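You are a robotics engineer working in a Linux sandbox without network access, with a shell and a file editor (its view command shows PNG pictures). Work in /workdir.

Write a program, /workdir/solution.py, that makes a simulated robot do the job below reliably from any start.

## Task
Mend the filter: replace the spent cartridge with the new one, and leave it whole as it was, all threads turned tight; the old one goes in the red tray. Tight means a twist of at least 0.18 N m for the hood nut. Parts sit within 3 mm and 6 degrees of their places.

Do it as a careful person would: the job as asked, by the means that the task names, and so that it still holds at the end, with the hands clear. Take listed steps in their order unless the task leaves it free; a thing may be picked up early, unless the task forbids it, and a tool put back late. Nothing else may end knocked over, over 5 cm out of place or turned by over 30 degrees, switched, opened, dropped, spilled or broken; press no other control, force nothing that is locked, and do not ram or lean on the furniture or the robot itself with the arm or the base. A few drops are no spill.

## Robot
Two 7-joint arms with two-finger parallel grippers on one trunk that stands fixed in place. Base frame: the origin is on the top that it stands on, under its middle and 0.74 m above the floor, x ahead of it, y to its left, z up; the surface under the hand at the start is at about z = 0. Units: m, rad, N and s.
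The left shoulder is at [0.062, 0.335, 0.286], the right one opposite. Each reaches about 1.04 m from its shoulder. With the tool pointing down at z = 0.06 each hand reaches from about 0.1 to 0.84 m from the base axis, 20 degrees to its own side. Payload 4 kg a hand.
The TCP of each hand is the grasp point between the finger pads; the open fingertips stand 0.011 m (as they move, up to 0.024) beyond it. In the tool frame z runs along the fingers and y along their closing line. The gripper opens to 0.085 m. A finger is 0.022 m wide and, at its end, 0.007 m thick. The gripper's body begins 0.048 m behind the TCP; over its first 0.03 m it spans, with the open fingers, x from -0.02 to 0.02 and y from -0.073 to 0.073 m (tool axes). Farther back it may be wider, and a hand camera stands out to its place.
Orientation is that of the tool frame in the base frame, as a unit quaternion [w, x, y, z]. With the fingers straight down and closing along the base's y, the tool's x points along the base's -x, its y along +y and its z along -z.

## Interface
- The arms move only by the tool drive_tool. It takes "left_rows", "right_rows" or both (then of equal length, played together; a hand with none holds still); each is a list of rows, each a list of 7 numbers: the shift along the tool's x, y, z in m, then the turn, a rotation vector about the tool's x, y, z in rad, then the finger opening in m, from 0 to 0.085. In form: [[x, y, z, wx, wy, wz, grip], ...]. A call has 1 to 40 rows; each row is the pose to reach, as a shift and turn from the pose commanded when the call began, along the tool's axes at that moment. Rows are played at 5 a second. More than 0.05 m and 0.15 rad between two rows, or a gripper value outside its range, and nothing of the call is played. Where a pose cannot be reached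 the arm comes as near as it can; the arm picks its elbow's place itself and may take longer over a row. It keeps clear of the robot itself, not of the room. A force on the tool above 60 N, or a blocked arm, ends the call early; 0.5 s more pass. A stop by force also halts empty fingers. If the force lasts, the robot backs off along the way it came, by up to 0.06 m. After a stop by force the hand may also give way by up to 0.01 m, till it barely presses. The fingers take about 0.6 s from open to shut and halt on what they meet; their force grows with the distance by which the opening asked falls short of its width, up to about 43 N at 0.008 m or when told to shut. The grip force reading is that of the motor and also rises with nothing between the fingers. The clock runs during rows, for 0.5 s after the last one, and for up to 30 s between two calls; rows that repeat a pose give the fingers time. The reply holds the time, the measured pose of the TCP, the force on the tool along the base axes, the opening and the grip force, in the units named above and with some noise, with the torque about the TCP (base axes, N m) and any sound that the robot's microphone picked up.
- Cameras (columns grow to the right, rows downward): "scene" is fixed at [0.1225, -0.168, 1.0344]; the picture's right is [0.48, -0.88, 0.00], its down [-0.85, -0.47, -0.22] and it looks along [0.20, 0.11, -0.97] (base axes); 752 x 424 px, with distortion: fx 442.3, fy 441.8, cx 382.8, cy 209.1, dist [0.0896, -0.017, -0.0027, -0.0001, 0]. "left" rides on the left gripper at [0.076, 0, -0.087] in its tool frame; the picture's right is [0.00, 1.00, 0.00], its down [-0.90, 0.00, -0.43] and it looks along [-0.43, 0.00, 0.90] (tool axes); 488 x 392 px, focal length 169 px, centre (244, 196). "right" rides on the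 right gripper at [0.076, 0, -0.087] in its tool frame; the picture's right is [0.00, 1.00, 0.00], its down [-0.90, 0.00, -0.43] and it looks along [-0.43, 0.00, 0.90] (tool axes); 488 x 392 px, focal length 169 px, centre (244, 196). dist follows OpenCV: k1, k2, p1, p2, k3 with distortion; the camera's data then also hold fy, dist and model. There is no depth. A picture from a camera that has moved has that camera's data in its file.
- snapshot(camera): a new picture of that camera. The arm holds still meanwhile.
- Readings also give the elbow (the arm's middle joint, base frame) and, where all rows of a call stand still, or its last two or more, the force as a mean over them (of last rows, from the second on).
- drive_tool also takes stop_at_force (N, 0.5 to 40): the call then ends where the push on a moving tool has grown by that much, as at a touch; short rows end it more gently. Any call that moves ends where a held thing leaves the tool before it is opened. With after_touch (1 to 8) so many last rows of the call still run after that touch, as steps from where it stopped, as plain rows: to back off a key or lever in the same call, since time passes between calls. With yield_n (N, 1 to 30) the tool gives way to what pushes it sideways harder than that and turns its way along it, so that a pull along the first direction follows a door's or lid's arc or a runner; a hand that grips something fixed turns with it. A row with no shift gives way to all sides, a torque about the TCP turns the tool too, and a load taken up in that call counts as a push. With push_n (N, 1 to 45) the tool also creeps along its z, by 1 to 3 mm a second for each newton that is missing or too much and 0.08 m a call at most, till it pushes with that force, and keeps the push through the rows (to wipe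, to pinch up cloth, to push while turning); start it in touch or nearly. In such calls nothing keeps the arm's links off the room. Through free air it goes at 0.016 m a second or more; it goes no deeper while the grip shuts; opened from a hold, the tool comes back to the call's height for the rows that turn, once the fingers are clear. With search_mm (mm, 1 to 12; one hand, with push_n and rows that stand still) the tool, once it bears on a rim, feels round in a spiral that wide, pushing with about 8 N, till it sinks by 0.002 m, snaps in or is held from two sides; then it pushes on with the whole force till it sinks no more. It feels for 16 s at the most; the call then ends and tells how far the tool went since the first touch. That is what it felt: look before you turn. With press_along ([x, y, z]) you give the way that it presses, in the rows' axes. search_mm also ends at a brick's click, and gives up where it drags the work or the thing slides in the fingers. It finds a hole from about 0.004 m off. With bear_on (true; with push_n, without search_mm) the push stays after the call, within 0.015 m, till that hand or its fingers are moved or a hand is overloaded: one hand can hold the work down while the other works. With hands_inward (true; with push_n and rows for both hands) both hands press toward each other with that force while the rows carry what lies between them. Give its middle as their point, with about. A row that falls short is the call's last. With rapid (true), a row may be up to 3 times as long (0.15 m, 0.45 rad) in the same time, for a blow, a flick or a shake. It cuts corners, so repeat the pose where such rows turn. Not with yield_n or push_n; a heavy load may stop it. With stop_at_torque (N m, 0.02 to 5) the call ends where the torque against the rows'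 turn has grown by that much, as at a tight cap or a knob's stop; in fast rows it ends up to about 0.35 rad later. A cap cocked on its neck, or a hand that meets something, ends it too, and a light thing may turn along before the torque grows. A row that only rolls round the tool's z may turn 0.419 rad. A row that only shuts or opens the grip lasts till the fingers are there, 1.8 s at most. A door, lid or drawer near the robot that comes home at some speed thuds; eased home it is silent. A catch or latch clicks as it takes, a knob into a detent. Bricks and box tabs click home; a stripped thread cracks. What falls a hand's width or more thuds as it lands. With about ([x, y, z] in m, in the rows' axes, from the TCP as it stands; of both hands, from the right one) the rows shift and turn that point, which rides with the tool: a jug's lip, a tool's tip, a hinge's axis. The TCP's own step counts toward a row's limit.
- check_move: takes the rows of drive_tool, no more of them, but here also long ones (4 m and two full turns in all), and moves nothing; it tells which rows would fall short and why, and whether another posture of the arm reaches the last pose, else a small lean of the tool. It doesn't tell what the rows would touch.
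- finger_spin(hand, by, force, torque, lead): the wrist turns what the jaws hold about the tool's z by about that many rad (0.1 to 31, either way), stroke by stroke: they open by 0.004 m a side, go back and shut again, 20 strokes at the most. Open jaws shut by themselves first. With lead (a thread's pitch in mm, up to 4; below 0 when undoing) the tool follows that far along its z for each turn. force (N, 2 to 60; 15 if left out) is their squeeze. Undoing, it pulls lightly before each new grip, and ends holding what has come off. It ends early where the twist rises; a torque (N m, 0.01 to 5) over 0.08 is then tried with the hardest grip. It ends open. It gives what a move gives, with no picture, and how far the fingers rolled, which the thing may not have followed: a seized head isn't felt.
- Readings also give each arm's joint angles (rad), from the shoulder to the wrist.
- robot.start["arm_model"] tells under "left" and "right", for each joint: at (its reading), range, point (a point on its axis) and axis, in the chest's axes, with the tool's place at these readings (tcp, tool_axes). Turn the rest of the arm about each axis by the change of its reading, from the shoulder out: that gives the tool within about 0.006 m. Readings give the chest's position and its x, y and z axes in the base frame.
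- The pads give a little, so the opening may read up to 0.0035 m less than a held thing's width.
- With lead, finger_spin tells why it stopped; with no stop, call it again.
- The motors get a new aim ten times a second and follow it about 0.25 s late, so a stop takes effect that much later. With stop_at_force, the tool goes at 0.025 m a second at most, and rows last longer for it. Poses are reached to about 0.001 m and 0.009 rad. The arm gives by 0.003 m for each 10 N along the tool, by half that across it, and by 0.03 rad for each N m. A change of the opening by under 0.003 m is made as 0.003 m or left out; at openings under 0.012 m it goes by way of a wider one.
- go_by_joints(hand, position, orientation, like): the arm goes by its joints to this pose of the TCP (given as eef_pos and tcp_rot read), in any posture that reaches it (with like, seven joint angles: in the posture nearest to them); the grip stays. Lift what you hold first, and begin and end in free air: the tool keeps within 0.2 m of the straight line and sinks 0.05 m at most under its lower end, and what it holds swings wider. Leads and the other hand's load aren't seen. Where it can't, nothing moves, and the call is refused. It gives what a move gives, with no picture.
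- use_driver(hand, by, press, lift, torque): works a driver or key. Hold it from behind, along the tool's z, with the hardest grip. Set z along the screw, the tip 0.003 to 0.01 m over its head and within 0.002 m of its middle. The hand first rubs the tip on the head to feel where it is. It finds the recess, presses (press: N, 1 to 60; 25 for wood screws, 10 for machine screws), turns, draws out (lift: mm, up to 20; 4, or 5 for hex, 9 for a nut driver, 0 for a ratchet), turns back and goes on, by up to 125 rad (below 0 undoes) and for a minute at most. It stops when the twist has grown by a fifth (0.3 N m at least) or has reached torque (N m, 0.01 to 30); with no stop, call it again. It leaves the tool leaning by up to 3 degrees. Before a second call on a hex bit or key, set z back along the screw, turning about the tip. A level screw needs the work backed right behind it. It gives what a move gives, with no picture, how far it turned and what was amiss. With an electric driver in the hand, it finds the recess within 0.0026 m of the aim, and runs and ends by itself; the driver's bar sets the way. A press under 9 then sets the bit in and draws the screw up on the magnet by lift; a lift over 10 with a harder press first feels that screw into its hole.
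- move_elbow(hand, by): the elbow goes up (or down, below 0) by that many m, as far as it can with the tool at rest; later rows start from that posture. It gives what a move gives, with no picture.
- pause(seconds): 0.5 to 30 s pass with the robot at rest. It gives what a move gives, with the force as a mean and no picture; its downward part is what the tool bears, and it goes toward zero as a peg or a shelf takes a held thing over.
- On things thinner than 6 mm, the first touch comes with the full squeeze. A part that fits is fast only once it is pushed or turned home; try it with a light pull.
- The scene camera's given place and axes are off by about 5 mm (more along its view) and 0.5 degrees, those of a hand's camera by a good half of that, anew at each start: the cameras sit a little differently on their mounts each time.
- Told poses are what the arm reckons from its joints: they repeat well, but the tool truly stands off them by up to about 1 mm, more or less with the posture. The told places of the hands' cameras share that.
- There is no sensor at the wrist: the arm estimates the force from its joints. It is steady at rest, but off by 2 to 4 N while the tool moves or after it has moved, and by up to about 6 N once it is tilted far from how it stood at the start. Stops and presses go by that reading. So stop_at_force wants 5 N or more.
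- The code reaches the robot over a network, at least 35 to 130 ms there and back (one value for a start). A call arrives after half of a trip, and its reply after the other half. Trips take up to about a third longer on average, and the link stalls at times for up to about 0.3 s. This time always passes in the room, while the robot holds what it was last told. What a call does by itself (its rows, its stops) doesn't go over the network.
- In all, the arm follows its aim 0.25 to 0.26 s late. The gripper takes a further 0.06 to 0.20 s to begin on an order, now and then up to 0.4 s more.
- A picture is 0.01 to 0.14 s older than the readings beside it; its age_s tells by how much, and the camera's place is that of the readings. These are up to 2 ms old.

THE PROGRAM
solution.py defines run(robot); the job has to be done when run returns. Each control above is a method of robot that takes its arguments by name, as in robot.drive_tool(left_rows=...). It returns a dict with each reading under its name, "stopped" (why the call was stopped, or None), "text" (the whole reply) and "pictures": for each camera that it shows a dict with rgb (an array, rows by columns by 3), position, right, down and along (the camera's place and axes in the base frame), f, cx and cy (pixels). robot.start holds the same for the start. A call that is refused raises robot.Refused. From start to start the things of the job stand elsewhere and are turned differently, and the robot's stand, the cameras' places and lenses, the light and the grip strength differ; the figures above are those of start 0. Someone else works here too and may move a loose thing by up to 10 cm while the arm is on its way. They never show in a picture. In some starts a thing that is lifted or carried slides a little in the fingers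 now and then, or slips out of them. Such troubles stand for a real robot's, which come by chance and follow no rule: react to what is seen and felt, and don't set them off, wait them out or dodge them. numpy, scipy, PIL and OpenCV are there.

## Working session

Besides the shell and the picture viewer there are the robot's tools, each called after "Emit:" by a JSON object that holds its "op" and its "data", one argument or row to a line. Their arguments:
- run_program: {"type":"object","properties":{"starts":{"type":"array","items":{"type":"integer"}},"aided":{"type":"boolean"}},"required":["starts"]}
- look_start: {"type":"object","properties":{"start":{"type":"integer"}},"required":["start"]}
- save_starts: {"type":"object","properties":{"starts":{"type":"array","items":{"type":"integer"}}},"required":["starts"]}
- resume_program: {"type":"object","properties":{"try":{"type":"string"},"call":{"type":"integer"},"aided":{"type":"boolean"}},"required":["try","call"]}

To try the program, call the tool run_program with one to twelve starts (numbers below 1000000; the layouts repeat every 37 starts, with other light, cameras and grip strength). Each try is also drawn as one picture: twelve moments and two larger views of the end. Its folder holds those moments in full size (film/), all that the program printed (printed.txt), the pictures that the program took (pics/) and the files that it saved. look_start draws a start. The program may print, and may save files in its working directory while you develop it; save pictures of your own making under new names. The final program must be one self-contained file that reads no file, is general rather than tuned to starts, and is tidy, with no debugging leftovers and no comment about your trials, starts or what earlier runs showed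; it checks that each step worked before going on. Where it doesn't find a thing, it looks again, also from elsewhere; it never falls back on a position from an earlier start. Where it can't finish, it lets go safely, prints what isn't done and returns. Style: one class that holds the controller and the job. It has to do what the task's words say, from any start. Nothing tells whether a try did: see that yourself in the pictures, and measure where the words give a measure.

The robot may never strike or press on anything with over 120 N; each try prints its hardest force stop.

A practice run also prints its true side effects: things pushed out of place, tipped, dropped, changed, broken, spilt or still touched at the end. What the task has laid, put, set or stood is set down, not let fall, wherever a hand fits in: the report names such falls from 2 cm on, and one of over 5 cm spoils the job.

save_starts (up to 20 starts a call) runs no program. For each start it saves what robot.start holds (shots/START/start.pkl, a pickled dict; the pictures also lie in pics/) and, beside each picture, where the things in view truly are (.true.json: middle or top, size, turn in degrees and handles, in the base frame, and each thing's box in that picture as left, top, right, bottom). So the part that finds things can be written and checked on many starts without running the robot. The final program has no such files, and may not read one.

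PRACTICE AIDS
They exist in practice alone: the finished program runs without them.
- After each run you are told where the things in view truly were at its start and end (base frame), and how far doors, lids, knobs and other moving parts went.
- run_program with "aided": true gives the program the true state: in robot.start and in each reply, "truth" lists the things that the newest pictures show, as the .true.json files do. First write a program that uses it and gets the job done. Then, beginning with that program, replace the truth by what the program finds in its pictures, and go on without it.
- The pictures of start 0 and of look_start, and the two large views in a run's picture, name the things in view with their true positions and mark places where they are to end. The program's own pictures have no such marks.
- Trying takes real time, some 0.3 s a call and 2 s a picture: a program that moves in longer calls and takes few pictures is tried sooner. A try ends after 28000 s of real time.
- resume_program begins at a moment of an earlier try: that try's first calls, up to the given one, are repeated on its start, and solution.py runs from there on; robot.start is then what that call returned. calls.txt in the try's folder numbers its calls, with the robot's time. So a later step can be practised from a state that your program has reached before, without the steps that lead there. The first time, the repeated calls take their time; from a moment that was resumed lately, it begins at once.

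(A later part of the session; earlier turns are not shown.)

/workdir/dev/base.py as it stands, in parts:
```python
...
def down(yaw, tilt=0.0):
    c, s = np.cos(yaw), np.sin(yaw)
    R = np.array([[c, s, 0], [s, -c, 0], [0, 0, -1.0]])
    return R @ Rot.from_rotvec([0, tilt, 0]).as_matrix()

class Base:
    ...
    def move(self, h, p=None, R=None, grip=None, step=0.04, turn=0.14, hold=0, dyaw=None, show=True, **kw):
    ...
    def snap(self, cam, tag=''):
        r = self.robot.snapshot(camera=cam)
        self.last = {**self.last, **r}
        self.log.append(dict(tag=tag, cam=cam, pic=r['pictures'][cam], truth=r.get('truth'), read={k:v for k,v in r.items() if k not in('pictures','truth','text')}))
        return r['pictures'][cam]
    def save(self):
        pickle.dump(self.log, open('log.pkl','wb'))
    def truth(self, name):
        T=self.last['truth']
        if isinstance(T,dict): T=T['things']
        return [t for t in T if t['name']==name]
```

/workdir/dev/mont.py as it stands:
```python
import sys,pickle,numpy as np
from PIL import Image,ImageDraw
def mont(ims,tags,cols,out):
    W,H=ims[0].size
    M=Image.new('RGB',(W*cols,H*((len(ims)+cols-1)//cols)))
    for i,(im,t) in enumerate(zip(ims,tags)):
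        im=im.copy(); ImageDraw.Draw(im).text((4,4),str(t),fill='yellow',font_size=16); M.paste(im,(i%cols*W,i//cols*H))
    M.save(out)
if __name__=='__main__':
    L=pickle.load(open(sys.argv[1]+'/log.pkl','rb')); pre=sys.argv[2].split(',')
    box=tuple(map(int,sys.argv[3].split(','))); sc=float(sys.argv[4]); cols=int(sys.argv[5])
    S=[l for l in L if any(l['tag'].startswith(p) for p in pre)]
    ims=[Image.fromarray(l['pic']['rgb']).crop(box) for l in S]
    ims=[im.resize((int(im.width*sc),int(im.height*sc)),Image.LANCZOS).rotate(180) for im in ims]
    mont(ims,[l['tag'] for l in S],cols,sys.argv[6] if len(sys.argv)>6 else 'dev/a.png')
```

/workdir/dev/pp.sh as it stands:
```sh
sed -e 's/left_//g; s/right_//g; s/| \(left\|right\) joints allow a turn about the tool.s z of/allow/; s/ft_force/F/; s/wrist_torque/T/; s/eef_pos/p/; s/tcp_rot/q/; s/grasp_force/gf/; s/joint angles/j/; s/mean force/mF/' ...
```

Emit:
{"op": "resume_program", "data": {
  "try": "006_start0",
  "call": 56,
  "aided": true
}}

```text
start 0: the program ran to its end; ended at 247 s after 61 calls; force stops 0; side effects: ff hood is still touched; picture: runs/007_start0/film.png
truly, at the start (base frame, m): filter tub middle [0.236, -0.107, 0.033], turned -54.0 degrees; new cartridge middle [0.376, -0.126, 0.028], turned 65.0 degrees; fan hood middle [0.236, -0.107, 0.066], turned -54.0 degrees; hood nut middle [0.202, -0.06, 0.072], turned -54.0 degrees; hood nut middle [0.27, -0.154, 0.072], turned -54.0 degrees; red tray top [0.31, 0.127, 0.004], turned -102.0 degrees; fume filter leaflet middle [0.619, -0.176, 0.133], turned -91.0 degrees; extruder cover middle [0.39, -0.495, 0.007], turned -84.0 degrees; extruder body middle [0.38, -0.595, 0.011], turned -98.0 degrees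; tension lever middle [0.27, -0.529, 0.007], turned -80.0 degrees; scrap tray middle [0.31, 0.127, 0.013], turned -102.0 degrees; extruder leaflet middle [0.609, -0.73, 0.133], turned -90.0 degrees; pivot bush middle [0.28, -0.62, 0.008], turned -90.0 degrees
truly, at the end (base frame, m): filter tub middle [0.237, -0.109, 0.033], turned -39.0 degrees; new cartridge middle [0.376, -0.126, 0.028], turned 65.0 degrees; fan hood middle [0.237, -0.109, 0.124], turned -39.0 degrees; hood nut middle [0.331, 0.0, 0.021], turned 125.0 degrees; hood nut middle [0.211, 0.059, 0.021], turned -159.0 degrees; spent cartridge middle [0.238, -0.107, 0.036], turned -39.0 degrees; red tray top [0.31, 0.127, 0.004], turned -102.0 degrees; scrap tray middle [0.31, 0.127, 0.013], turned -102.0 degrees; extruder body middle [0.38, -0.595, 0.011], turned -98.0 degrees; extruder cover middle [0.39, -0.495, 0.007], turned -84.0 degrees; tension lever middle [0.27, -0.529, 0.007], turned -80.0 degrees; fume filter leaflet middle [0.619, -0.176, 0.133], turned -91.0 degrees; extruder leaflet middle [0.609, -0.73, 0.133], turned -90.0 degrees
37, -0.109, 0.033], -39.0, 0), ('new cartr', [0.376, -0.126, 0.028], 65.0, 0), ('fan hood', [0.237, -0.108, 0.066], -39.0, 0), ('hood nut', [0.211, 0.059, 0.021], -159.0, 0)]
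>> drive_tool {} 
   time: 241.2 | left_eef_pos: [0.2369, -0.1093, 0.0723] | left_tcp_rot: [0.001, 0.332, 0.943, -0.001] | left_ft_force: [0.4, -1.5, 1.4] | left_wrist_torque: [0.29, 0.05, -0.12] | left_width: 0.0753 | left_grasp_force: 0.0 | left_joint angles: [0.602, 0.951, -1.025, 1.71, 0.934, 1.045, 1.861] | left joints allow a turn about the tool's z of: [1.396, -6.283]
>> drive_tool {} 
   time: 243.5 | left_eef_pos: [0.2365, -0.1093, 0.0723] | left_tcp_rot: [0.0, 0.332, 0.943, -0.002] | left_ft_force: [0.2, -1.1, 1.3] | left_mean force: [0.17, -1.24, 1.36] | left_wrist_torque: [0.27, -0.02, -0.13] | left_width: 0.0621 | left_grasp_force: 37.3 | left_joint angles: [0.602, 0.951, -1.025, 1.71, 0.934, 1.044, 1.859] | left joints allow a turn about the tool's z of: [1.396, -6.283]
T [('filter tu', [0.237, -0.109, 0.033], -39.0, 0), ('new cartr', [0.376, -0.126, 0.028], 65.0, 0), ('fan hood', [0.237, -0.109, 0.066], -39.0, 0), ('hood nut', [0.331, 0.0, 0.021], 125.0, 0), ('hood nut', [0.211, 0.059, 0.021], -159.0, 0)]
>> drive_tool {} 
   time: 245.5 | left_eef_pos: [0.2373, -0.109, 0.0843] | left_tcp_rot: [0.001, 0.332, 0.943, -0.001] | left_ft_force: [0.1, 0.6, -1.6] | left_wrist_torque: [-0.08, -0.04, -0.12] | left_width: 0.0621 | left_grasp_force: 37.9 | left_joint angles: [0.595, 0.934, -1.04, 1.702, 0.915, 1.066, 1.874] | left joints allow a turn about the tool's z of: [1.396, -6.283]
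T [('filter tu', [0.237, -0.109, 0.033], -39.0, 0), ('new cartr', [0.376, -0.126, 0.028], 65.0, 0), ('fan hood', [0.237, -0.109, 0.078], -39.0, 0), ('hood nut', [0.331, 0.0, 0.021], 125.0, 0), ('hood nut', [0.211, 0.059, 0.021], -159.0, 0)]
>> drive_tool {} 
   time: 247.2 | left_eef_pos: [0.2373, -0.1092, 0.13] | left_tcp_rot: [0.003, 0.332, 0.943, 0.002] | left_ft_force: [-1.5, 1.0, 0.8] | left_wrist_torque: [-0.1, -0.16, -0.19] | left_width: 0.0621 | left_grasp_force: 38.2 | left_joint angles: [0.574, 0.876, -1.105, 1.653, 0.852, 1.168, 1.916] | left joints allow a turn about the tool's z of: [1.396, -6.283]
T [('filter tu', [0.237, -0.109, 0.033], -39.0, 0), ('new cartr', [0.376, -0.126, 0.028], 65.0, 0), ('fan hood', [0.237, -0.109, 0.124], -39.0, 1), ('hood nut', [0.331, 0.0, 0.021], 125.0, 0), ('hood nut', [0.211, 0.059, 0.021], -159.0, 0), ('spent car', [0.238, -0.107, 0.036], -39.0, 0)]
```

```bash
cd /workdir; sed -i 's/| grep -v .*$/| sed "s,| q: [^|]*,,; s,| j: \\[[^]]* \\([-0-9.]*\\)\\],j7 \\1,; s,allow.*,," | grep -v "^>> drive_tool {} $"/' dev/pp.sh; sh dev/pp.sh runs/007*/printed.txt;  python3 dev/mont.py runs/007* nut,nonuts,hood 124,100,364,320 1.6 5 dev/a.png
```

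```text
   time: 118.6 | p: [0.2023, -0.0606, 0.1101] | F: [0.5, -0.2, 1.1] | mF: [0.21, -0.25, 1.42] | T: [0.05, 0.04, -0.1] | width: 0.0257 | gf: 33.5 j7 1.937 
   time: 120.0 | p: [0.202, -0.0601, 0.1289] | F: [0.0, 1.4, 1.4] | T: [-0.2, -0.01, -0.1] | width: 0.0257 | gf: 33.5 j7 1.963 
T [('filter tu', [0.242, -0.103, 0.033], -47.0, 0), ('new cartr', [0.376, -0.126, 0.028], 65.0, 0), ('fan hood', [0.242, -0.103, 0.066], -47.0, 0), ('hood nut', [0.202, -0.06, 0.097], 71.0, 0), ('hood nut', [0.282, -0.145, 0.072], -47.0, 0)]
T [('filter tu', [0.242, -0.103, 0.033], -47.0, 0), ('new cartr', [0.376, -0.126, 0.028], 65.0, 0), ('fan hood', [0.242, -0.103, 0.066], -47.0, 0), ('hood nut', [0.329, 0.0, 0.028], 125.0, 0), ('hood nut', [0.282, -0.145, 0.072], -47.0, 0)]
>> drive_tool {'stop_at_force': 5} 
   time: 126.2 | p: [0.3306, -0.0003, 0.0521] | F: [-0.9, -0.1, 0.9] | T: [0.06, -0.07, -0.12] | width: 0.0257 | gf: 33.6 j7 1.381 
   time: 127.6 | p: [0.3306, -0.0003, 0.052] | F: [-0.9, 0.0, 0.5] | mF: [-0.89, -0.05, 0.55] | T: [0.04, -0.06, -0.11] | width: 0.0405 | gf: 0.1 j7 1.381 
T [('filter tu', [0.242, -0.103, 0.033], -47.0, 0), ('new cartr', [0.376, -0.126, 0.028], 65.0, 0), ('fan hood', [0.242, -0.103, 0.066], -47.0, 0), ('hood nut', [0.331, 0.0, 0.021], 125.0, 0), ('hood nut', [0.282, -0.145, 0.072], -47.0, 0)]
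T [('filter tu', [0.242, -0.103, 0.033], -47.0, 0), ('new cartr', [0.376, -0.126, 0.028], 65.0, 0), ('fan hood', [0.242, -0.103, 0.066], -47.0, 0), ('hood nut', [0.331, 0.0, 0.021], 125.0, 0), ('hood nut', [0.282, -0.145, 0.072], -47.0, 0)]
   time: 132.4 | p: [0.2817, -0.1454, 0.1019] | F: [-0.1, 0.8, 0.5] | T: [0.06, -0.01, -0.05] | width: 0.0365 | gf: 0.1 j7 2.215 
T [('filter tu', [0.237, -0.109, 0.033], -39.0, 0), ('new cartr', [0.376, -0.126, 0.028], 65.0, 0), ('fan hood', [0.237, -0.108, 0.066], -39.0, 0), ('hood nut', [0.331, 0.0, 0.021], 125.0, 0), ('hood nut', [0.281, -0.147, 0.078], 145.0, 0)]
   time: 221.1 | p: [0.2818, -0.1456, 0.1089] | F: [-0.5, 0.0, -0.1] | mF: [-0.48, 0.0, -0.22] | T: [0.09, -0.2, -0.06] | width: 0.0243 | gf: 25.3 j7 2.25 
   time: 222.7 | p: [0.2818, -0.1459, 0.1288] | F: [0.2, 0.2, 0.0] | T: [0.0, 0.0, -0.15] | width: 0.0243 | gf: 25.0 j7 2.269 
T [('filter tu', [0.237, -0.109, 0.033], -39.0, 0), ('new cartr', [0.376, -0.126, 0.028], 65.0, 0), ('fan hood', [0.237, -0.108, 0.066], -39.0, 0), ('hood nut', [0.331, 0.0, 0.021], 125.0, 0), ('hood nut', [0.282, -0.146, 0.099], 148.0, 1)]
T [('filter tu', [0.237, -0.109, 0.033], -39.0, 0), ('new cartr', [0.376, -0.126, 0.028], 65.0, 0), ('fan hood', [0.237, -0.108, 0.066], -39.0, 0), ('hood nut', [0.211, 0.059, 0.029], -159.0, 1)]
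>> drive_tool {'stop_at_force': 5} 
   time: 229.5 | p: [0.2104, 0.0593, 0.0508] | F: [0.2, 1.3, 1.8] | T: [-0.03, -0.03, -0.07] | width: 0.024 | gf: 24.9 j7 1.096 
   time: 230.8 | p: [0.2104, 0.0593, 0.0508] | F: [0.0, 1.1, 1.2] | mF: [0.03, 1.14, 1.29] | T: [-0.04, -0.04, -0.09] | width: 0.0405 | gf: 0.0 j7 1.096 
T [('filter tu', [0.237, -0.109, 0.033], -39.0, 0), ('new cartr', [0.376, -0.126, 0.028], 65.0, 0), ('fan hood', [0.237, -0.108, 0.066], -39.0, 0), ('hood nut', [0.211, 0.059, 0.021], -159.0, 0)]
T [('filter tu', [0.237, -0.109, 0.033], -39.0, 0), ('new cartr', [0.376, -0.126, 0.028], 65.0, 0), ('fan hood', [0.237, -0.108, 0.066], -39.0, 0), ('hood nut', [0.211, 0.059, 0.021], -159.0, 0)]
   time: 241.2 | p: [0.2369, -0.1093, 0.0723] | F: [0.4, -1.5, 1.4] | T: [0.29, 0.05, -0.12] | width: 0.0753 | gf: 0.0 j7 1.861 
   time: 243.5 | p: [0.2365, -0.1093, 0.0723] | F: [0.2, -1.1, 1.3] | mF: [0.17, -1.24, 1.36] | T: [0.27, -0.02, -0.13] | width: 0.0621 | gf: 37.3 j7 1.859 
T [('filter tu', [0.237, -0.109, 0.033], -39.0, 0), ('new cartr', [0.376, -0.126, 0.028], 65.0, 0), ('fan hood', [0.237, -0.109, 0.066], -39.0, 0), ('hood nut', [0.331, 0.0, 0.021], 125.0, 0), ('hood nut', [0.211, 0.059, 0.021], -159.0, 0)]
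   time: 245.5 | p: [0.2373, -0.109, 0.0843] | F: [0.1, 0.6, -1.6] | T: [-0.08, -0.04, -0.12] | width: 0.0621 | gf: 37.9 j7 1.874 
T [('filter tu', [0.237, -0.109, 0.033], -39.0, 0), ('new cartr', [0.376, -0.126, 0.028], 65.0, 0), ('fan hood', [0.237, -0.109, 0.078], -39.0, 0), ('hood nut', [0.331, 0.0, 0.021], 125.0, 0), ('hood nut', [0.211, 0.059, 0.021], -159.0, 0)]
   time: 247.2 | p: [0.2373, -0.1092, 0.13] | F: [-1.5, 1.0, 0.8] | T: [-0.1, -0.16, -0.19] | width: 0.0621 | gf: 38.2 j7 1.916 
T [('filter tu', [0.237, -0.109, 0.033], -39.0, 0), ('new cartr', [0.376, -0.126, 0.028], 65.0, 0), ('fan hood', [0.237, -0.109, 0.124], -39.0, 1), ('hood nut', [0.331, 0.0, 0.021], 125.0, 0), ('hood nut', [0.211, 0.059, 0.021], -159.0, 0), ('spent car', [0.238, -0.107, 0.036], -39.0, 0)]
```

View /workdir/dev/a.png

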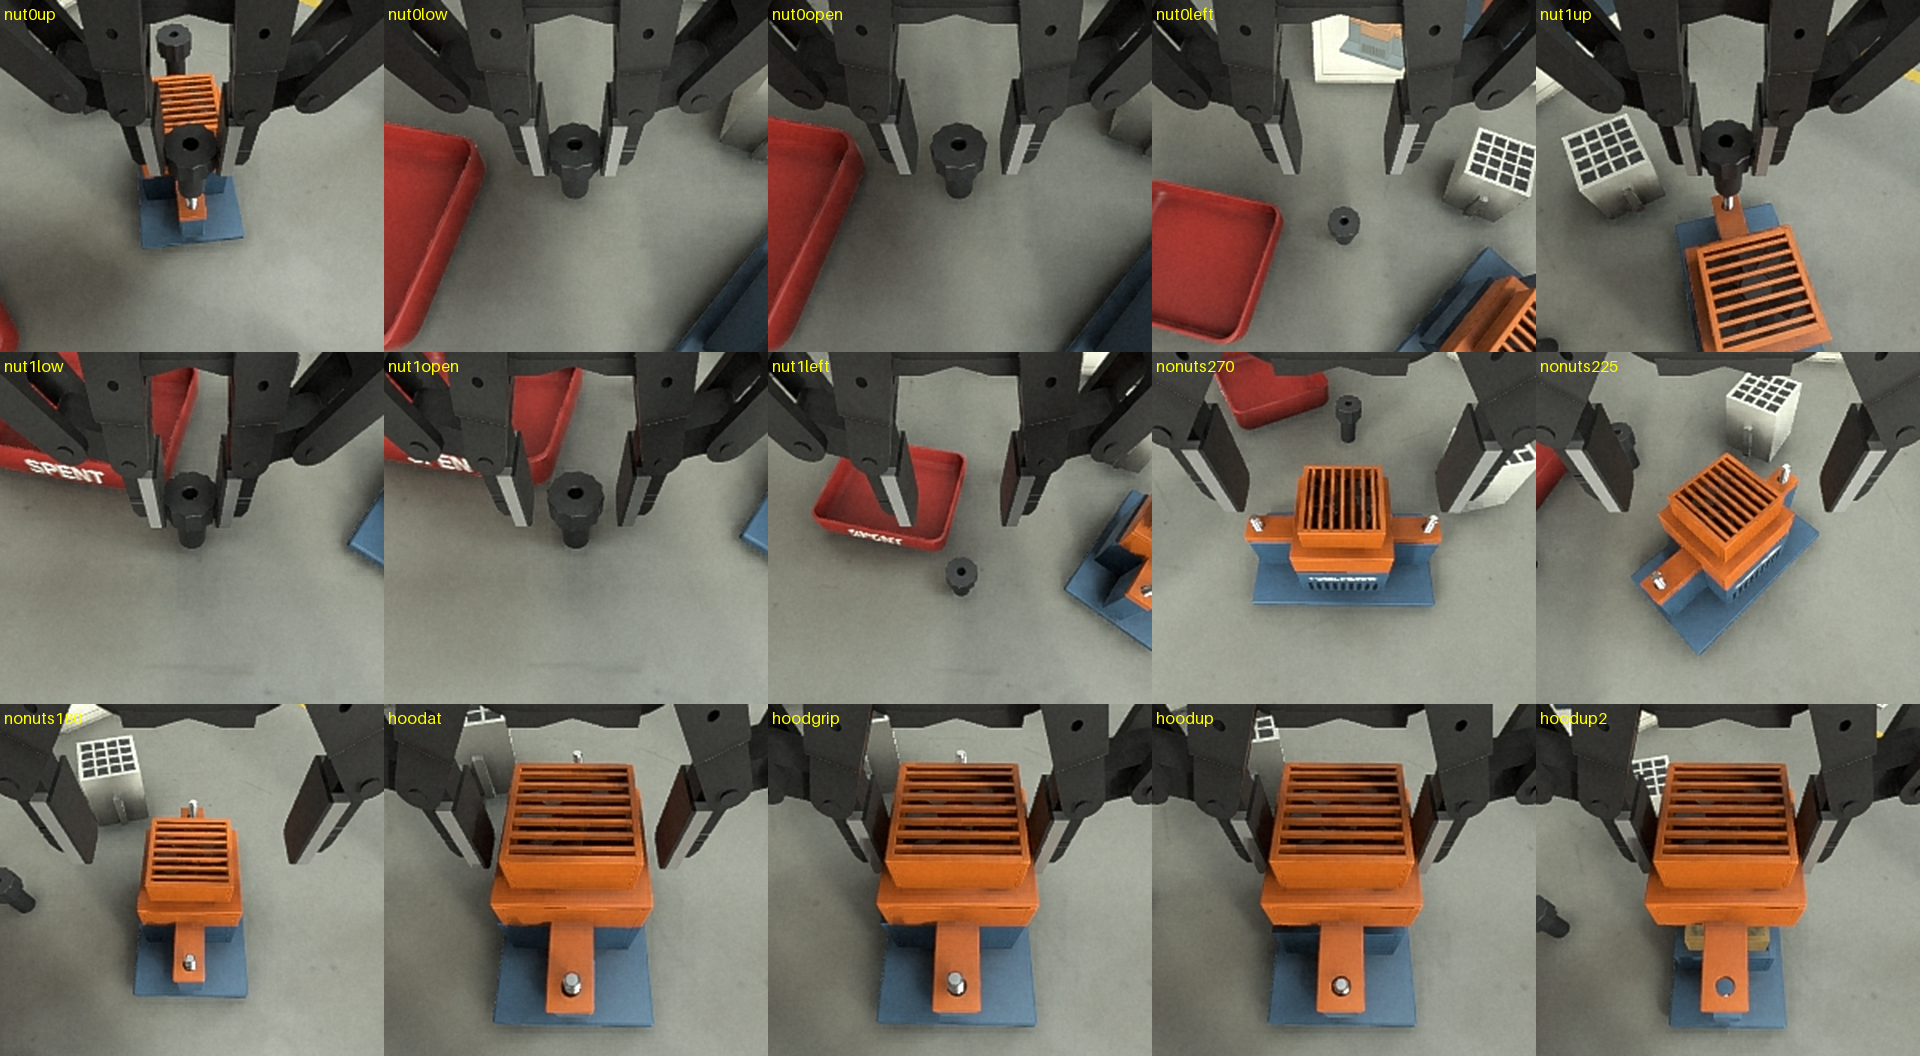

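```bash
cd /workdir; tail -2 runs/007*/calls.txt; cat > dev/e1.py <<'E'
def run(robot):
    b=Base(robot)
    h='left'
    b.grip[h]=0.054
    b.snap('scene')
    def T(): print('T',[(t['name'][:9],t['centre'],t['yaw'],t['tilt']) for t in b.last['truth'] if t['name'] in ('filter tub','fan hood') or 'cartr' in t['name']])
    print(b.truth('spent cartridge'))
    f=b.truth('filter tub')[0]
    fc=np.array(f['centre']); fy=np.radians(f['yaw'])
    ex=np.array([np.cos(fy),np.sin(fy),0]); ey=np.array([-np.sin(fy),np.cos(fy),0])
    b.move(h,[0.42,0.03,0.15],down(np.radians(180)),show=False)
    b.move(h,[0.42,0.03,0.035],show=False)
    b.move(h,[0.42,0.03,0.02],step=0.002,stop_at_force=5)
    b.move(h,grip=0.085,hold=1)
    b.move(h,[0.42,0.03,0.09],show=False); b.snap(h,'parked'); T()
    b.move(h,[0.42,0.03,0.14],show=False)
    for y in (180,225,270,360,450):
        R=down(fy+np.radians(y))
        b.move(h,np.array([fc[0],fc[1],0.11])+R[:,0]*0.02,R,grip=0.085,show=False); b.snap(h,f'open{y}')
    R=down(fy+np.radians(270))
    b.move(h,[fc[0],fc[1],0.11],R,show=False)
    b.move(h,[fc[0],fc[1],0.068],R,step=0.01,grip=0.07); b.snap(h,'oldat')
    b.move(h,grip=0.042,hold=2); b.snap(h,'oldgrip'); T()
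    b.move(h,[fc[0],fc[1],0.09],R,step=0.003); b.snap(h,'oldup'); T()
    b.move(h,[fc[0],fc[1],0.13],R,step=0.01); b.snap(h,'oldup2'); T()
    t=b.truth('red tray')[0]['top']
    b.move(h,[t[0],t[1],0.14],down(np.radians(258)),show=False)
    b.move(h,[t[0],t[1],0.072],show=False); b.snap(h,'oldtray')
    b.move(h,[t[0],t[1],0.055],step=0.002,stop_at_force=5)
    b.move(h,grip=0.085,hold=1)
    b.move(h,[t[0],t[1],0.13],show=False); b.snap(h,'oldleft'); T()
    for y in (450,405,360,270,225,180):
        R=down(fy+np.radians(y))
        b.move(h,np.array([fc[0],fc[1],0.10])-R[:,0]*0.0,R,grip=0.085,show=False); b.snap(h,f'empty{y}')
    R=down(fy+np.radians(270))
    b.move(h,np.array([fc[0],fc[1],0.10])-R[:,0]*0.06,R,grip=0.085,show=False); b.snap(h,f'emptytop')
    b.save()
E
cat dev/base.py dev/e1.py > solution.py
```

```text
116 247.2 s drive_tool
117 247.2 s snapshot
```

Emit:
{"op": "resume_program", "data": {
  "try": "007_start0",
  "call": 117,
  "aided": true
}}

```text
start 0: the program ran to its end; ended at 310 s after 48 calls; force stops 0; side effects: none; picture: runs/008_start0/film.png
truly, at the start (base frame, m): filter tub middle [0.236, -0.107, 0.033], turned -54.0 degrees; new cartridge middle [0.376, -0.126, 0.028], turned 65.0 degrees; fan hood middle [0.236, -0.107, 0.066], turned -54.0 degrees; hood nut middle [0.202, -0.06, 0.072], turned -54.0 degrees; hood nut middle [0.27, -0.154, 0.072], turned -54.0 degrees; red tray top [0.31, 0.127, 0.004], turned -102.0 degrees; fume filter leaflet middle [0.619, -0.176, 0.133], turned -91.0 degrees; extruder cover middle [0.39, -0.495, 0.007], turned -84.0 degrees; extruder body middle [0.38, -0.595, 0.011], turned -98.0 degrees; tension lever middle [0.27, -0.529, 0.007], turned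 -80.0 degrees; scrap tray middle [0.31, 0.127, 0.013], turned -102.0 degrees; extruder leaflet middle [0.609, -0.73, 0.133], turned -90.0 degrees; pivot bush middle [0.28, -0.62, 0.008], turned -90.0 degrees
truly, at the end (base frame, m): filter tub middle [0.237, -0.109, 0.033], turned -39.0 degrees; new cartridge middle [0.376, -0.126, 0.028], turned 65.0 degrees; fan hood middle [0.42, 0.03, 0.02], turned 0.0 degrees; hood nut middle [0.331, 0.0, 0.021], turned 125.0 degrees; hood nut middle [0.211, 0.059, 0.021], turned -159.0 degrees; spent cartridge middle [0.311, 0.129, 0.032], turned -11.0 degrees; red tray top [0.31, 0.127, 0.004], turned -102.0 degrees; scrap tray middle [0.31, 0.127, 0.013], turned -102.0 degrees; fume filter leaflet middle [0.619, -0.176, 0.133], turned -91.0 degrees; extruder body middle [0.38, -0.595, 0.011], turned -98.0 degrees; extruder cover middle [0.39, -0.495, 0.007], turned -84.0 degrees; tension lever middle [0.27, -0.529, 0.007], turned -80.0 degrees; extruder leaflet middle [0.609, -0.73, 0.133], turned -90.0 degrees
-4.887]
T [('filter tu', [0.237, -0.109, 0.033], -39.0, 0), ('new cartr', [0.376, -0.126, 0.028], 65.0, 0), ('fan hood', [0.42, 0.03, 0.02], 0.0, 0), ('spent car', [0.239, -0.107, 0.036], -39.0, 0)]
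>> drive_tool {} 
   time: 281.6 | left_eef_pos: [0.2373, -0.109, 0.0908] | left_tcp_rot: [-0.001, -0.43, 0.903, 0.002] | left_ft_force: [0.7, 0.0, -0.6] | left_wrist_torque: [0.09, 0.06, -0.16] | left_width: 0.05 | left_grasp_force: 38.2 | left_joint angles: [0.761, 0.763, -0.682, 1.696, 0.586, 0.901, 0.567] | left joints allow a turn about the tool's z of: [2.967, -4.887]
T [('filter tu', [0.237, -0.109, 0.033], -39.0, 0), ('new cartr', [0.376, -0.126, 0.028], 65.0, 0), ('fan hood', [0.42, 0.03, 0.02], 0.0, 0), ('spent car', [0.24, -0.107, 0.06], -39.0, 0)]
>> drive_tool {} 
   time: 283.1 | left_eef_pos: [0.2368, -0.1087, 0.1297] | left_tcp_rot: [0.004, -0.431, 0.903, 0.001] | left_ft_force: [-0.7, 0.7, -1.5] | left_wrist_torque: [0.08, -0.01, -0.16] | left_width: 0.05 | left_grasp_force: 37.2 | left_joint angles: [0.747, 0.702, -0.717, 1.658, 0.539, 0.991, 0.599] | left joints allow a turn about the tool's z of: [2.967, -4.712]
T [('filter tu', [0.237, -0.109, 0.033], -39.0, 0), ('new cartr', [0.376, -0.126, 0.028], 65.0, 0), ('fan hood', [0.42, 0.03, 0.02], 0.0, 0), ('spent car', [0.239, -0.106, 0.099], -39.0, 1)]
>> drive_tool {'stop_at_force': 5} 
   time: 288.3 | left_eef_pos: [0.3101, 0.1266, 0.0688] | left_tcp_rot: [-0.001, -0.632, 0.775, -0.001] | left_ft_force: [0.5, 0.2, 1.5] | left_wrist_torque: [0.18, 0.08, -0.11] | left_width: 0.05 | left_grasp_force: 37.9 | left_joint angles: [0.279, 0.531, -0.529, 2.224, 0.541, 0.511, 0.546] | left joints allow a turn about the tool's z of: [3.142, -5.411] | stopped in row 4 (left hand): the force on the tool changed by as much as was asked; the commanded pose now lies on the row's line, as far along as the tool got
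>> drive_tool {} 
   time: 289.6 | left_eef_pos: [0.3101, 0.1267, 0.0688] | left_tcp_rot: [-0.001, -0.632, 0.775, -0.001] | left_ft_force: [0.9, 0.4, 0.9] | left_mean force: [0.78, 0.27, 0.99] | left_wrist_torque: [0.13, 0.1, -0.1] | left_width: 0.0853 | left_grasp_force: 0.0 | left_joint angles: [0.279, 0.531, -0.529, 2.224, 0.541, 0.511, 0.546] | left joints allow a turn about the tool's z of: [3.142, -5.411]
T [('filter tu', [0.237, -0.109, 0.033], -39.0, 0), ('new cartr', [0.376, -0.126, 0.028], 65.0, 0), ('fan hood', [0.42, 0.03, 0.02], 0.0, 0), ('spent car', [0.311, 0.129, 0.032], -11.0, 0)]
```

```bash
cd /workdir; sh dev/pp.sh runs/008*/printed.txt;  python3 dev/mont.py runs/008* parked,open,old,empty 124,80,364,300 1.6 5 dev/a.png
```

```text
[{'name': 'spent cartridge', 'centre': [0.238, -0.107, 0.036], 'size': [0.05, 0.054, 0.056], 'yaw': -39.0, 'tilt': 0, 'foot_top_z': [0.008, 0.064]}]
>> drive_tool {'stop_at_force': 5} 
   time: 253.8 | p: [0.4205, 0.03, 0.0264] | F: [-0.8, 1.2, 0.6] | T: [-0.04, -0.06, -0.14] | width: 0.0621 | gf: 38.0 j7 1.682 
   time: 255.2 | p: [0.4205, 0.03, 0.0263] | F: [-0.5, 1.0, 0.1] | mF: [-0.49, 1.09, 0.23] | T: [-0.03, 0.0, -0.13] | width: 0.0853 | gf: 0.1 j7 1.682 
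T [('filter tu', [0.237, -0.109, 0.033], -39.0, 0), ('new cartr', [0.376, -0.126, 0.028], 65.0, 0), ('fan hood', [0.42, 0.03, 0.02], 0.0, 0)]
   time: 277.8 | p: [0.2366, -0.1092, 0.0672] | F: [-0.2, -0.2, 0.5] | T: [0.12, -0.05, -0.14] | width: 0.0699 | gf: 0.1 j7 0.539 
   time: 279.4 | p: [0.2367, -0.1092, 0.0671] | F: [-0.8, -1.1, 0.8] | mF: [-0.62, -0.67, 0.83] | T: [0.12, -0.07, -0.15] | width: 0.05 | gf: 37.7 j7 0.539 
T [('filter tu', [0.237, -0.109, 0.033], -39.0, 0), ('new cartr', [0.376, -0.126, 0.028], 65.0, 0), ('fan hood', [0.42, 0.03, 0.02], 0.0, 0), ('spent car', [0.239, -0.107, 0.036], -39.0, 0)]
   time: 281.6 | p: [0.2373, -0.109, 0.0908] | F: [0.7, 0.0, -0.6] | T: [0.09, 0.06, -0.16] | width: 0.05 | gf: 38.2 j7 0.567 
T [('filter tu', [0.237, -0.109, 0.033], -39.0, 0), ('new cartr', [0.376, -0.126, 0.028], 65.0, 0), ('fan hood', [0.42, 0.03, 0.02], 0.0, 0), ('spent car', [0.24, -0.107, 0.06], -39.0, 0)]
   time: 283.1 | p: [0.2368, -0.1087, 0.1297] | F: [-0.7, 0.7, -1.5] | T: [0.08, -0.01, -0.16] | width: 0.05 | gf: 37.2 j7 0.599 
T [('filter tu', [0.237, -0.109, 0.033], -39.0, 0), ('new cartr', [0.376, -0.126, 0.028], 65.0, 0), ('fan hood', [0.42, 0.03, 0.02], 0.0, 0), ('spent car', [0.239, -0.106, 0.099], -39.0, 1)]
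>> drive_tool {'stop_at_force': 5} 
   time: 288.3 | p: [0.3101, 0.1266, 0.0688] | F: [0.5, 0.2, 1.5] | T: [0.18, 0.08, -0.11] | width: 0.05 | gf: 37.9 j7 0.546 
   time: 289.6 | p: [0.3101, 0.1267, 0.0688] | F: [0.9, 0.4, 0.9] | mF: [0.78, 0.27, 0.99] | T: [0.13, 0.1, -0.1] | width: 0.0853 | gf: 0.0 j7 0.546 
T [('filter tu', [0.237, -0.109, 0.033], -39.0, 0), ('new cartr', [0.376, -0.126, 0.028], 65.0, 0), ('fan hood', [0.42, 0.03, 0.02], 0.0, 0), ('spent car', [0.311, 0.129, 0.032], -11.0, 0)]
```

View /workdir/dev/a.png

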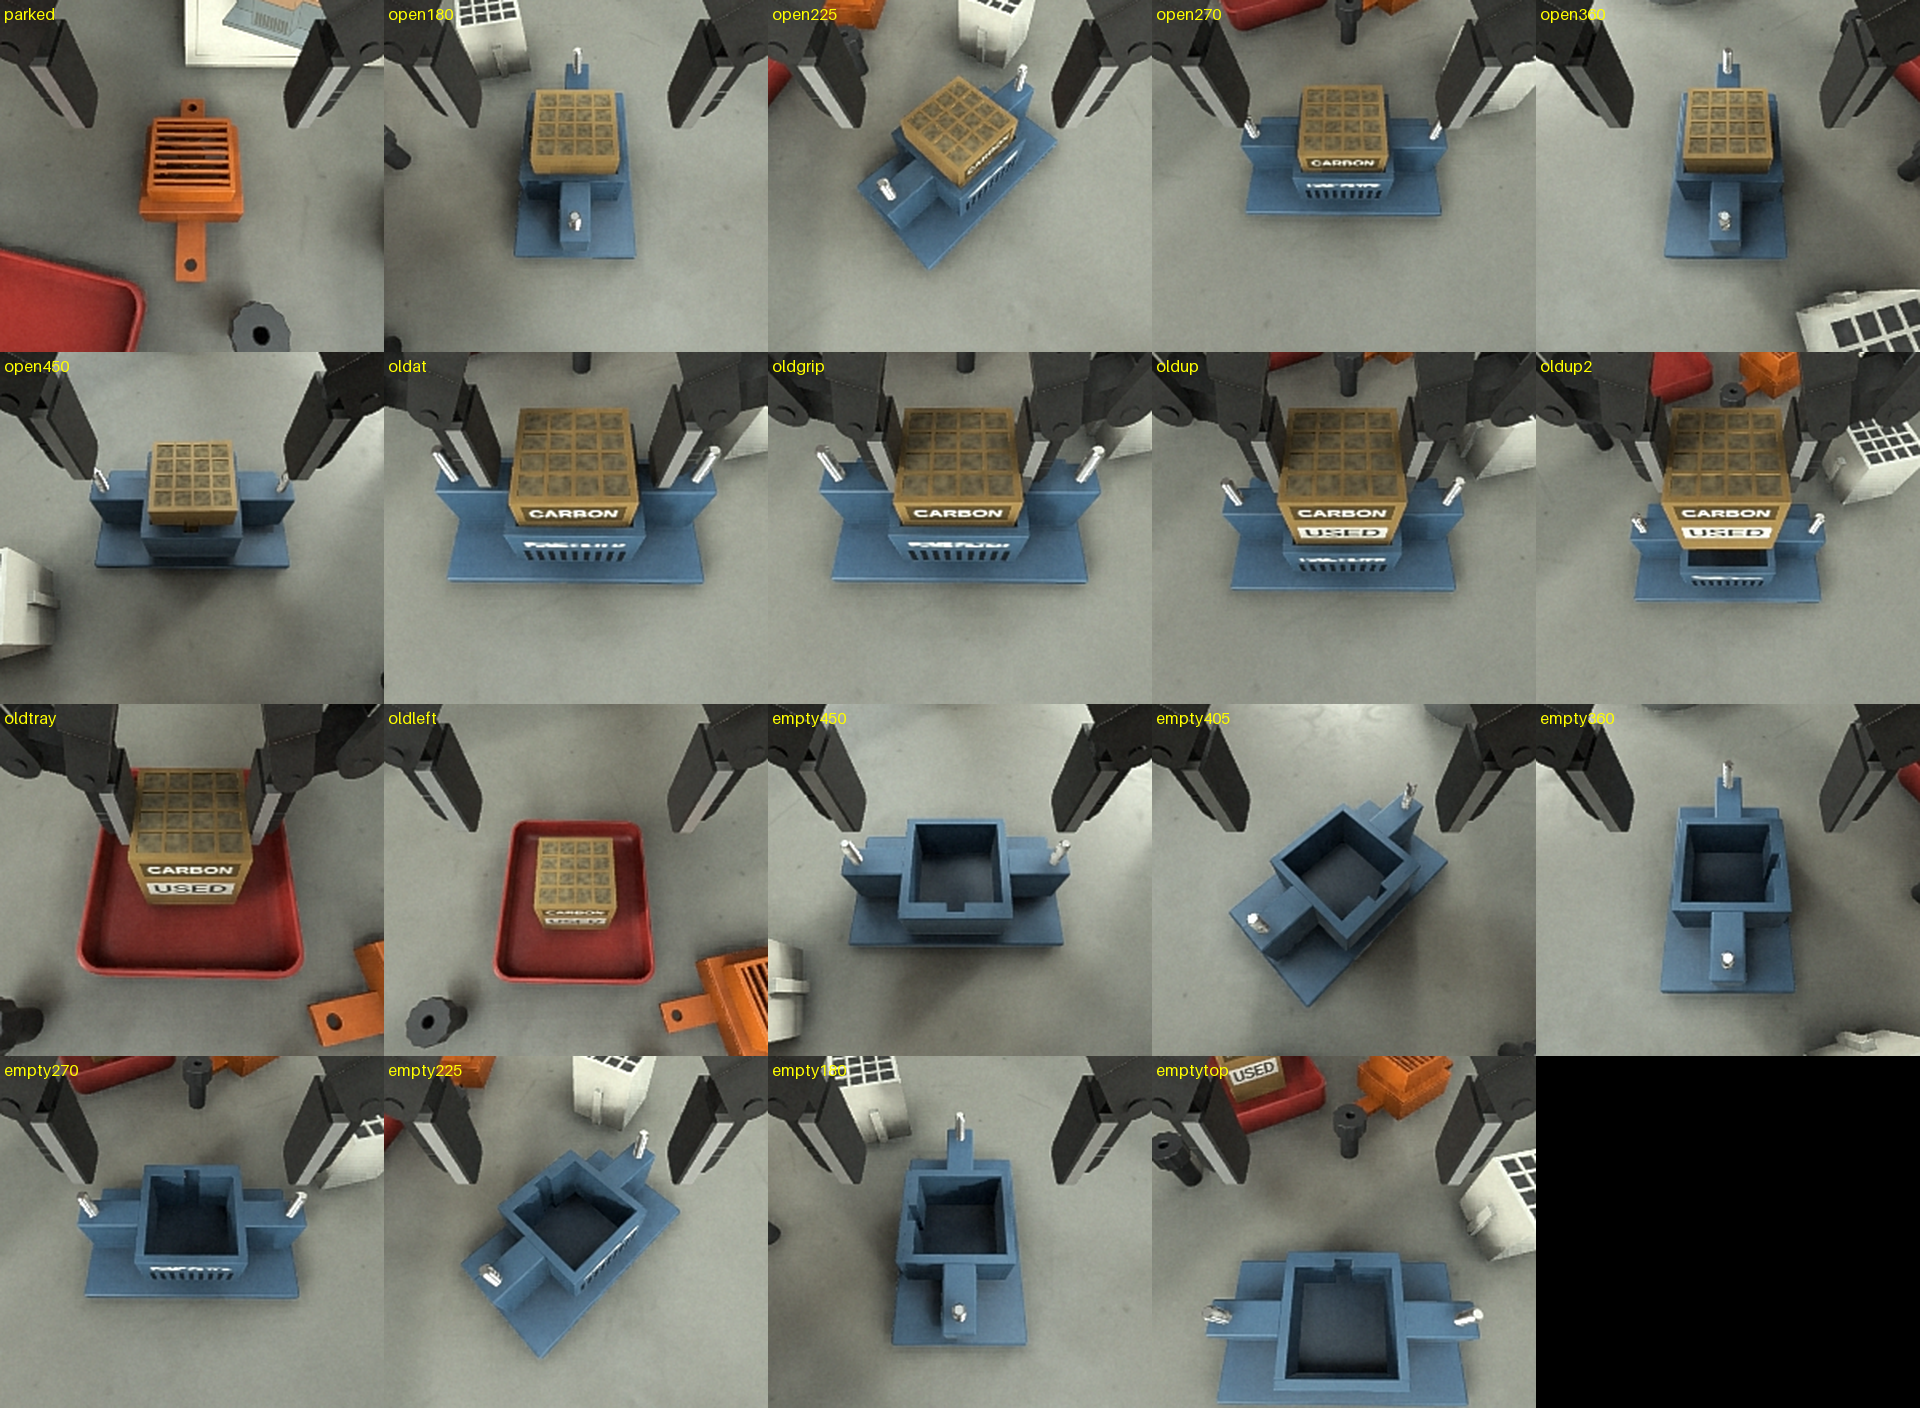

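```bash
cd /workdir; tail -1 runs/008*/calls.txt; cat > dev/e1.py <<'E'
def run(robot):
    b=Base(robot)
    h='left'
    b.snap('scene')
    def T(): print('T',[(t['name'][:9],t['centre'],t['yaw'],t['tilt']) for t in b.last['truth'] if t['name'] in ('filter tub','fan hood','hood nut','new cartridge')])
    fc=np.array([0.237,-0.109,0.033]); fy=np.radians(-39)
    ex=np.array([np.cos(fy),np.sin(fy),0]); ey=np.array([-np.sin(fy),np.cos(fy),0])
    cy=np.radians(65); c=np.array([0.376,-0.126])-0.002*np.array([-np.sin(cy),np.cos(cy)])
    def go(p,R=None,**k):
        b.move(h,p,R,show=False,**k); b.move(h,p,R,show=False)
    go([*c,0.13],down(cy-np.pi/2))
    b.move(h,[*c,0.060],step=0.01,grip=0.075,show=False); b.snap(h,'newat')
    b.move(h,grip=0.042,hold=2); b.snap(h,'newgrip'); T()
    b.move(h,[*c,0.13],show=False)
    go([*fc[:2],0.125],down(fy-np.pi/2)); b.snap(h,'newover');T()
    b.move(h,[*fc[:2],0.11],step=0.004,show=False); b.snap(h,'newover2');T()
    b.move(h,[*fc[:2],0.06],step=0.004,stop_at_force=6); b.snap(h,'newin');T()
    b.move(h,grip=0.07,hold=1)
    b.move(h,[*fc[:2],0.13],show=False); b.snap(h,'newleft');T()
    go([0.42,0.03,0.13],down(np.pi),grip=0.085)
    b.move(h,[0.42,0.03,0.026],step=0.015,show=False)
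    b.move(h,grip=0.054,hold=2); b.snap(h,'hoodgrip'); T()
    b.move(h,[0.42,0.03,0.13],show=False)
    go([*fc[:2],0.11],down(fy+np.pi)); b.snap(h,'hoodover');T()
    b.move(h,[*fc[:2],0.064],step=0.004,stop_at_force=6); b.snap(h,'hoodin');T()
    b.move(h,grip=0.08,hold=1)
    b.move(h,[*fc[:2],0.14],show=False); b.snap(h,'hoodleft');T()
    go([0.331,0,0.13],down(np.pi),grip=0.045)
    b.move(h,[0.331,0,0.050],step=0.015,show=False)
    b.move(h,grip=0.018,hold=2); b.snap(h,'nutgrip'); T()
    b.move(h,[0.331,0,0.14],show=False)
    f=b.truth('filter tub')[0]; fc=np.array(f['centre']); fy=np.radians(f['yaw']);ex=np.array([np.cos(fy),np.sin(fy),0])
    n=(fc-0.058*ex)[:2]
    go([*n,0.13],down(np.radians(300)))
    go([*n,0.122],down(np.radians(424))); b.snap(h,'nutover');T()
    b.move(h,[*n,0.100],step=0.002,stop_at_force=5); b.snap(h,'nutin');T()
    b.save()
E
cat dev/base.py dev/e1.py > solution.py
```

```text
165 309.6 s snapshot
```

Emit:
{"op": "resume_program", "data": {
  "try": "008_start0",
  "call": 165,
  "aided": true
}}

```text
start 0: the program ran to its end; ended at 366 s after 45 calls; force stops 0; side effects: ff nut1 is still touched; picture: runs/009_start0/film.png
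truly, at the start (base frame, m): filter tub middle [0.236, -0.107, 0.033], turned -54.0 degrees; new cartridge middle [0.376, -0.126, 0.028], turned 65.0 degrees; fan hood middle [0.236, -0.107, 0.066], turned -54.0 degrees; hood nut middle [0.202, -0.06, 0.072], turned -54.0 degrees; hood nut middle [0.27, -0.154, 0.072], turned -54.0 degrees; red tray top [0.31, 0.127, 0.004], turned -102.0 degrees; fume filter leaflet middle [0.619, -0.176, 0.133], turned -91.0 degrees; extruder cover middle [0.39, -0.495, 0.007], turned -84.0 degrees; extruder body middle [0.38, -0.595, 0.011], turned -98.0 degrees; tension lever middle [0.27, -0.529, 0.007], turned -80.0 degrees; scrap tray middle [0.31, 0.127, 0.013], turned -102.0 degrees; extruder leaflet middle [0.609, -0.73, 0.133], turned -90.0 degrees; pivot bush middle [0.28, -0.62, 0.008], turned -90.0 degrees
truly, at the end (base frame, m): filter tub middle [0.237, -0.109, 0.033], turned -39.0 degrees; fan hood middle [0.238, -0.11, 0.066], turned -39.0 degrees; hood nut middle [0.192, -0.073, 0.078], turned -4.0 degrees; hood nut middle [0.211, 0.059, 0.021], turned -159.0 degrees; spent cartridge middle [0.311, 0.13, 0.032], turned -11.0 degrees; scrap tray middle [0.31, 0.127, 0.013], turned -102.0 degrees; extruder body middle [0.38, -0.595, 0.011], turned -98.0 degrees; extruder cover middle [0.39, -0.495, 0.007], turned -84.0 degrees; tension lever middle [0.27, -0.529, 0.007], turned -80.0 degrees; extruder leaflet middle [0.609, -0.73, 0.133], turned -90.0 degrees; fume filter leaflet middle [0.619, -0.176, 0.133], turned -91.0 degrees
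 0), ('fan hood', [0.238, -0.11, 0.066], -39.0, 0), ('hood nut', [0.331, 0.0, 0.021], 125.0, 0), ('hood nut', [0.211, 0.059, 0.021], -159.0, 0)]
>> drive_tool {} 
   time: 346.1 | left_eef_pos: [0.2372, -0.1095, 0.0727] | left_tcp_rot: [0.0, 0.333, 0.943, 0.001] | left_ft_force: [0.8, 0.3, 0.9] | left_mean force: [0.8, 0.34, 1.03] | left_wrist_torque: [0.07, 0.14, -0.07] | left_width: 0.0799 | left_grasp_force: 0.1 | left_joint angles: [0.606, 0.955, -1.026, 1.705, 0.934, 1.052, 1.862] | left joints allow a turn about the tool's z of: [1.396, -6.283]
T [('filter tu', [0.237, -0.109, 0.033], -39.0, 0), ('new cartr', [0.238, -0.108, 0.036], -39.0, 0), ('fan hood', [0.238, -0.11, 0.066], -39.0, 0), ('hood nut', [0.331, 0.0, 0.021], 125.0, 0), ('hood nut', [0.211, 0.059, 0.021], -159.0, 0)]
>> drive_tool {} 
   time: 353.3 | left_eef_pos: [0.3302, -0.0007, 0.0504] | left_tcp_rot: [-0.002, -0.001, 1.0, -0.001] | left_ft_force: [-1.1, 0.1, 0.8] | left_mean force: [-1.15, 0.05, 0.83] | left_wrist_torque: [0.11, -0.21, -0.2] | left_width: 0.0257 | left_grasp_force: 33.3 | left_joint angles: [0.33, 0.855, -0.869, 1.887, 0.88, 0.84, 1.47] | left joints allow a turn about the tool's z of: [1.92, -6.283]
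T [('filter tu', [0.237, -0.109, 0.033], -39.0, 0), ('new cartr', [0.238, -0.108, 0.036], -39.0, 0), ('fan hood', [0.238, -0.11, 0.066], -39.0, 0), ('hood nut', [0.331, -0.001, 0.021], 124.0, 0), ('hood nut', [0.211, 0.059, 0.021], -159.0, 0)]
T [('filter tu', [0.237, -0.109, 0.033], -39.0, 0), ('new cartr', [0.238, -0.108, 0.036], -39.0, 0), ('fan hood', [0.238, -0.11, 0.066], -39.0, 0), ('hood nut', [0.192, -0.072, 0.092], -4.0, 0), ('hood nut', [0.211, 0.059, 0.021], -159.0, 0)]
>> drive_tool {'stop_at_force': 5} 
   time: 365.9 | left_eef_pos: [0.1918, -0.0726, 0.1083] | left_tcp_rot: [0.0, 0.849, 0.529, 0.0] | left_ft_force: [-0.7, 1.0, 1.8] | left_wrist_torque: [-0.03, -0.08, -0.21] | left_width: 0.024 | left_grasp_force: 24.6 | left_joint angles: [1.354, 0.525, 0.147, 1.878, -0.108, 0.747, -2.264] | left joints allow a turn about the tool's z of: [6.283, -1.396] | stopped in row 9 (left hand): the force on the tool changed by as much as was asked; the commanded pose now lies on the row's line, as far along as the tool got
T [('filter tu', [0.237, -0.109, 0.033], -39.0, 0), ('new cartr', [0.238, -0.108, 0.036], -39.0, 0), ('fan hood', [0.238, -0.11, 0.066], -39.0, 0), ('hood nut', [0.192, -0.073, 0.078], -4.0, 0), ('hood nut', [0.211, 0.059, 0.021], -159.0, 0)]
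```

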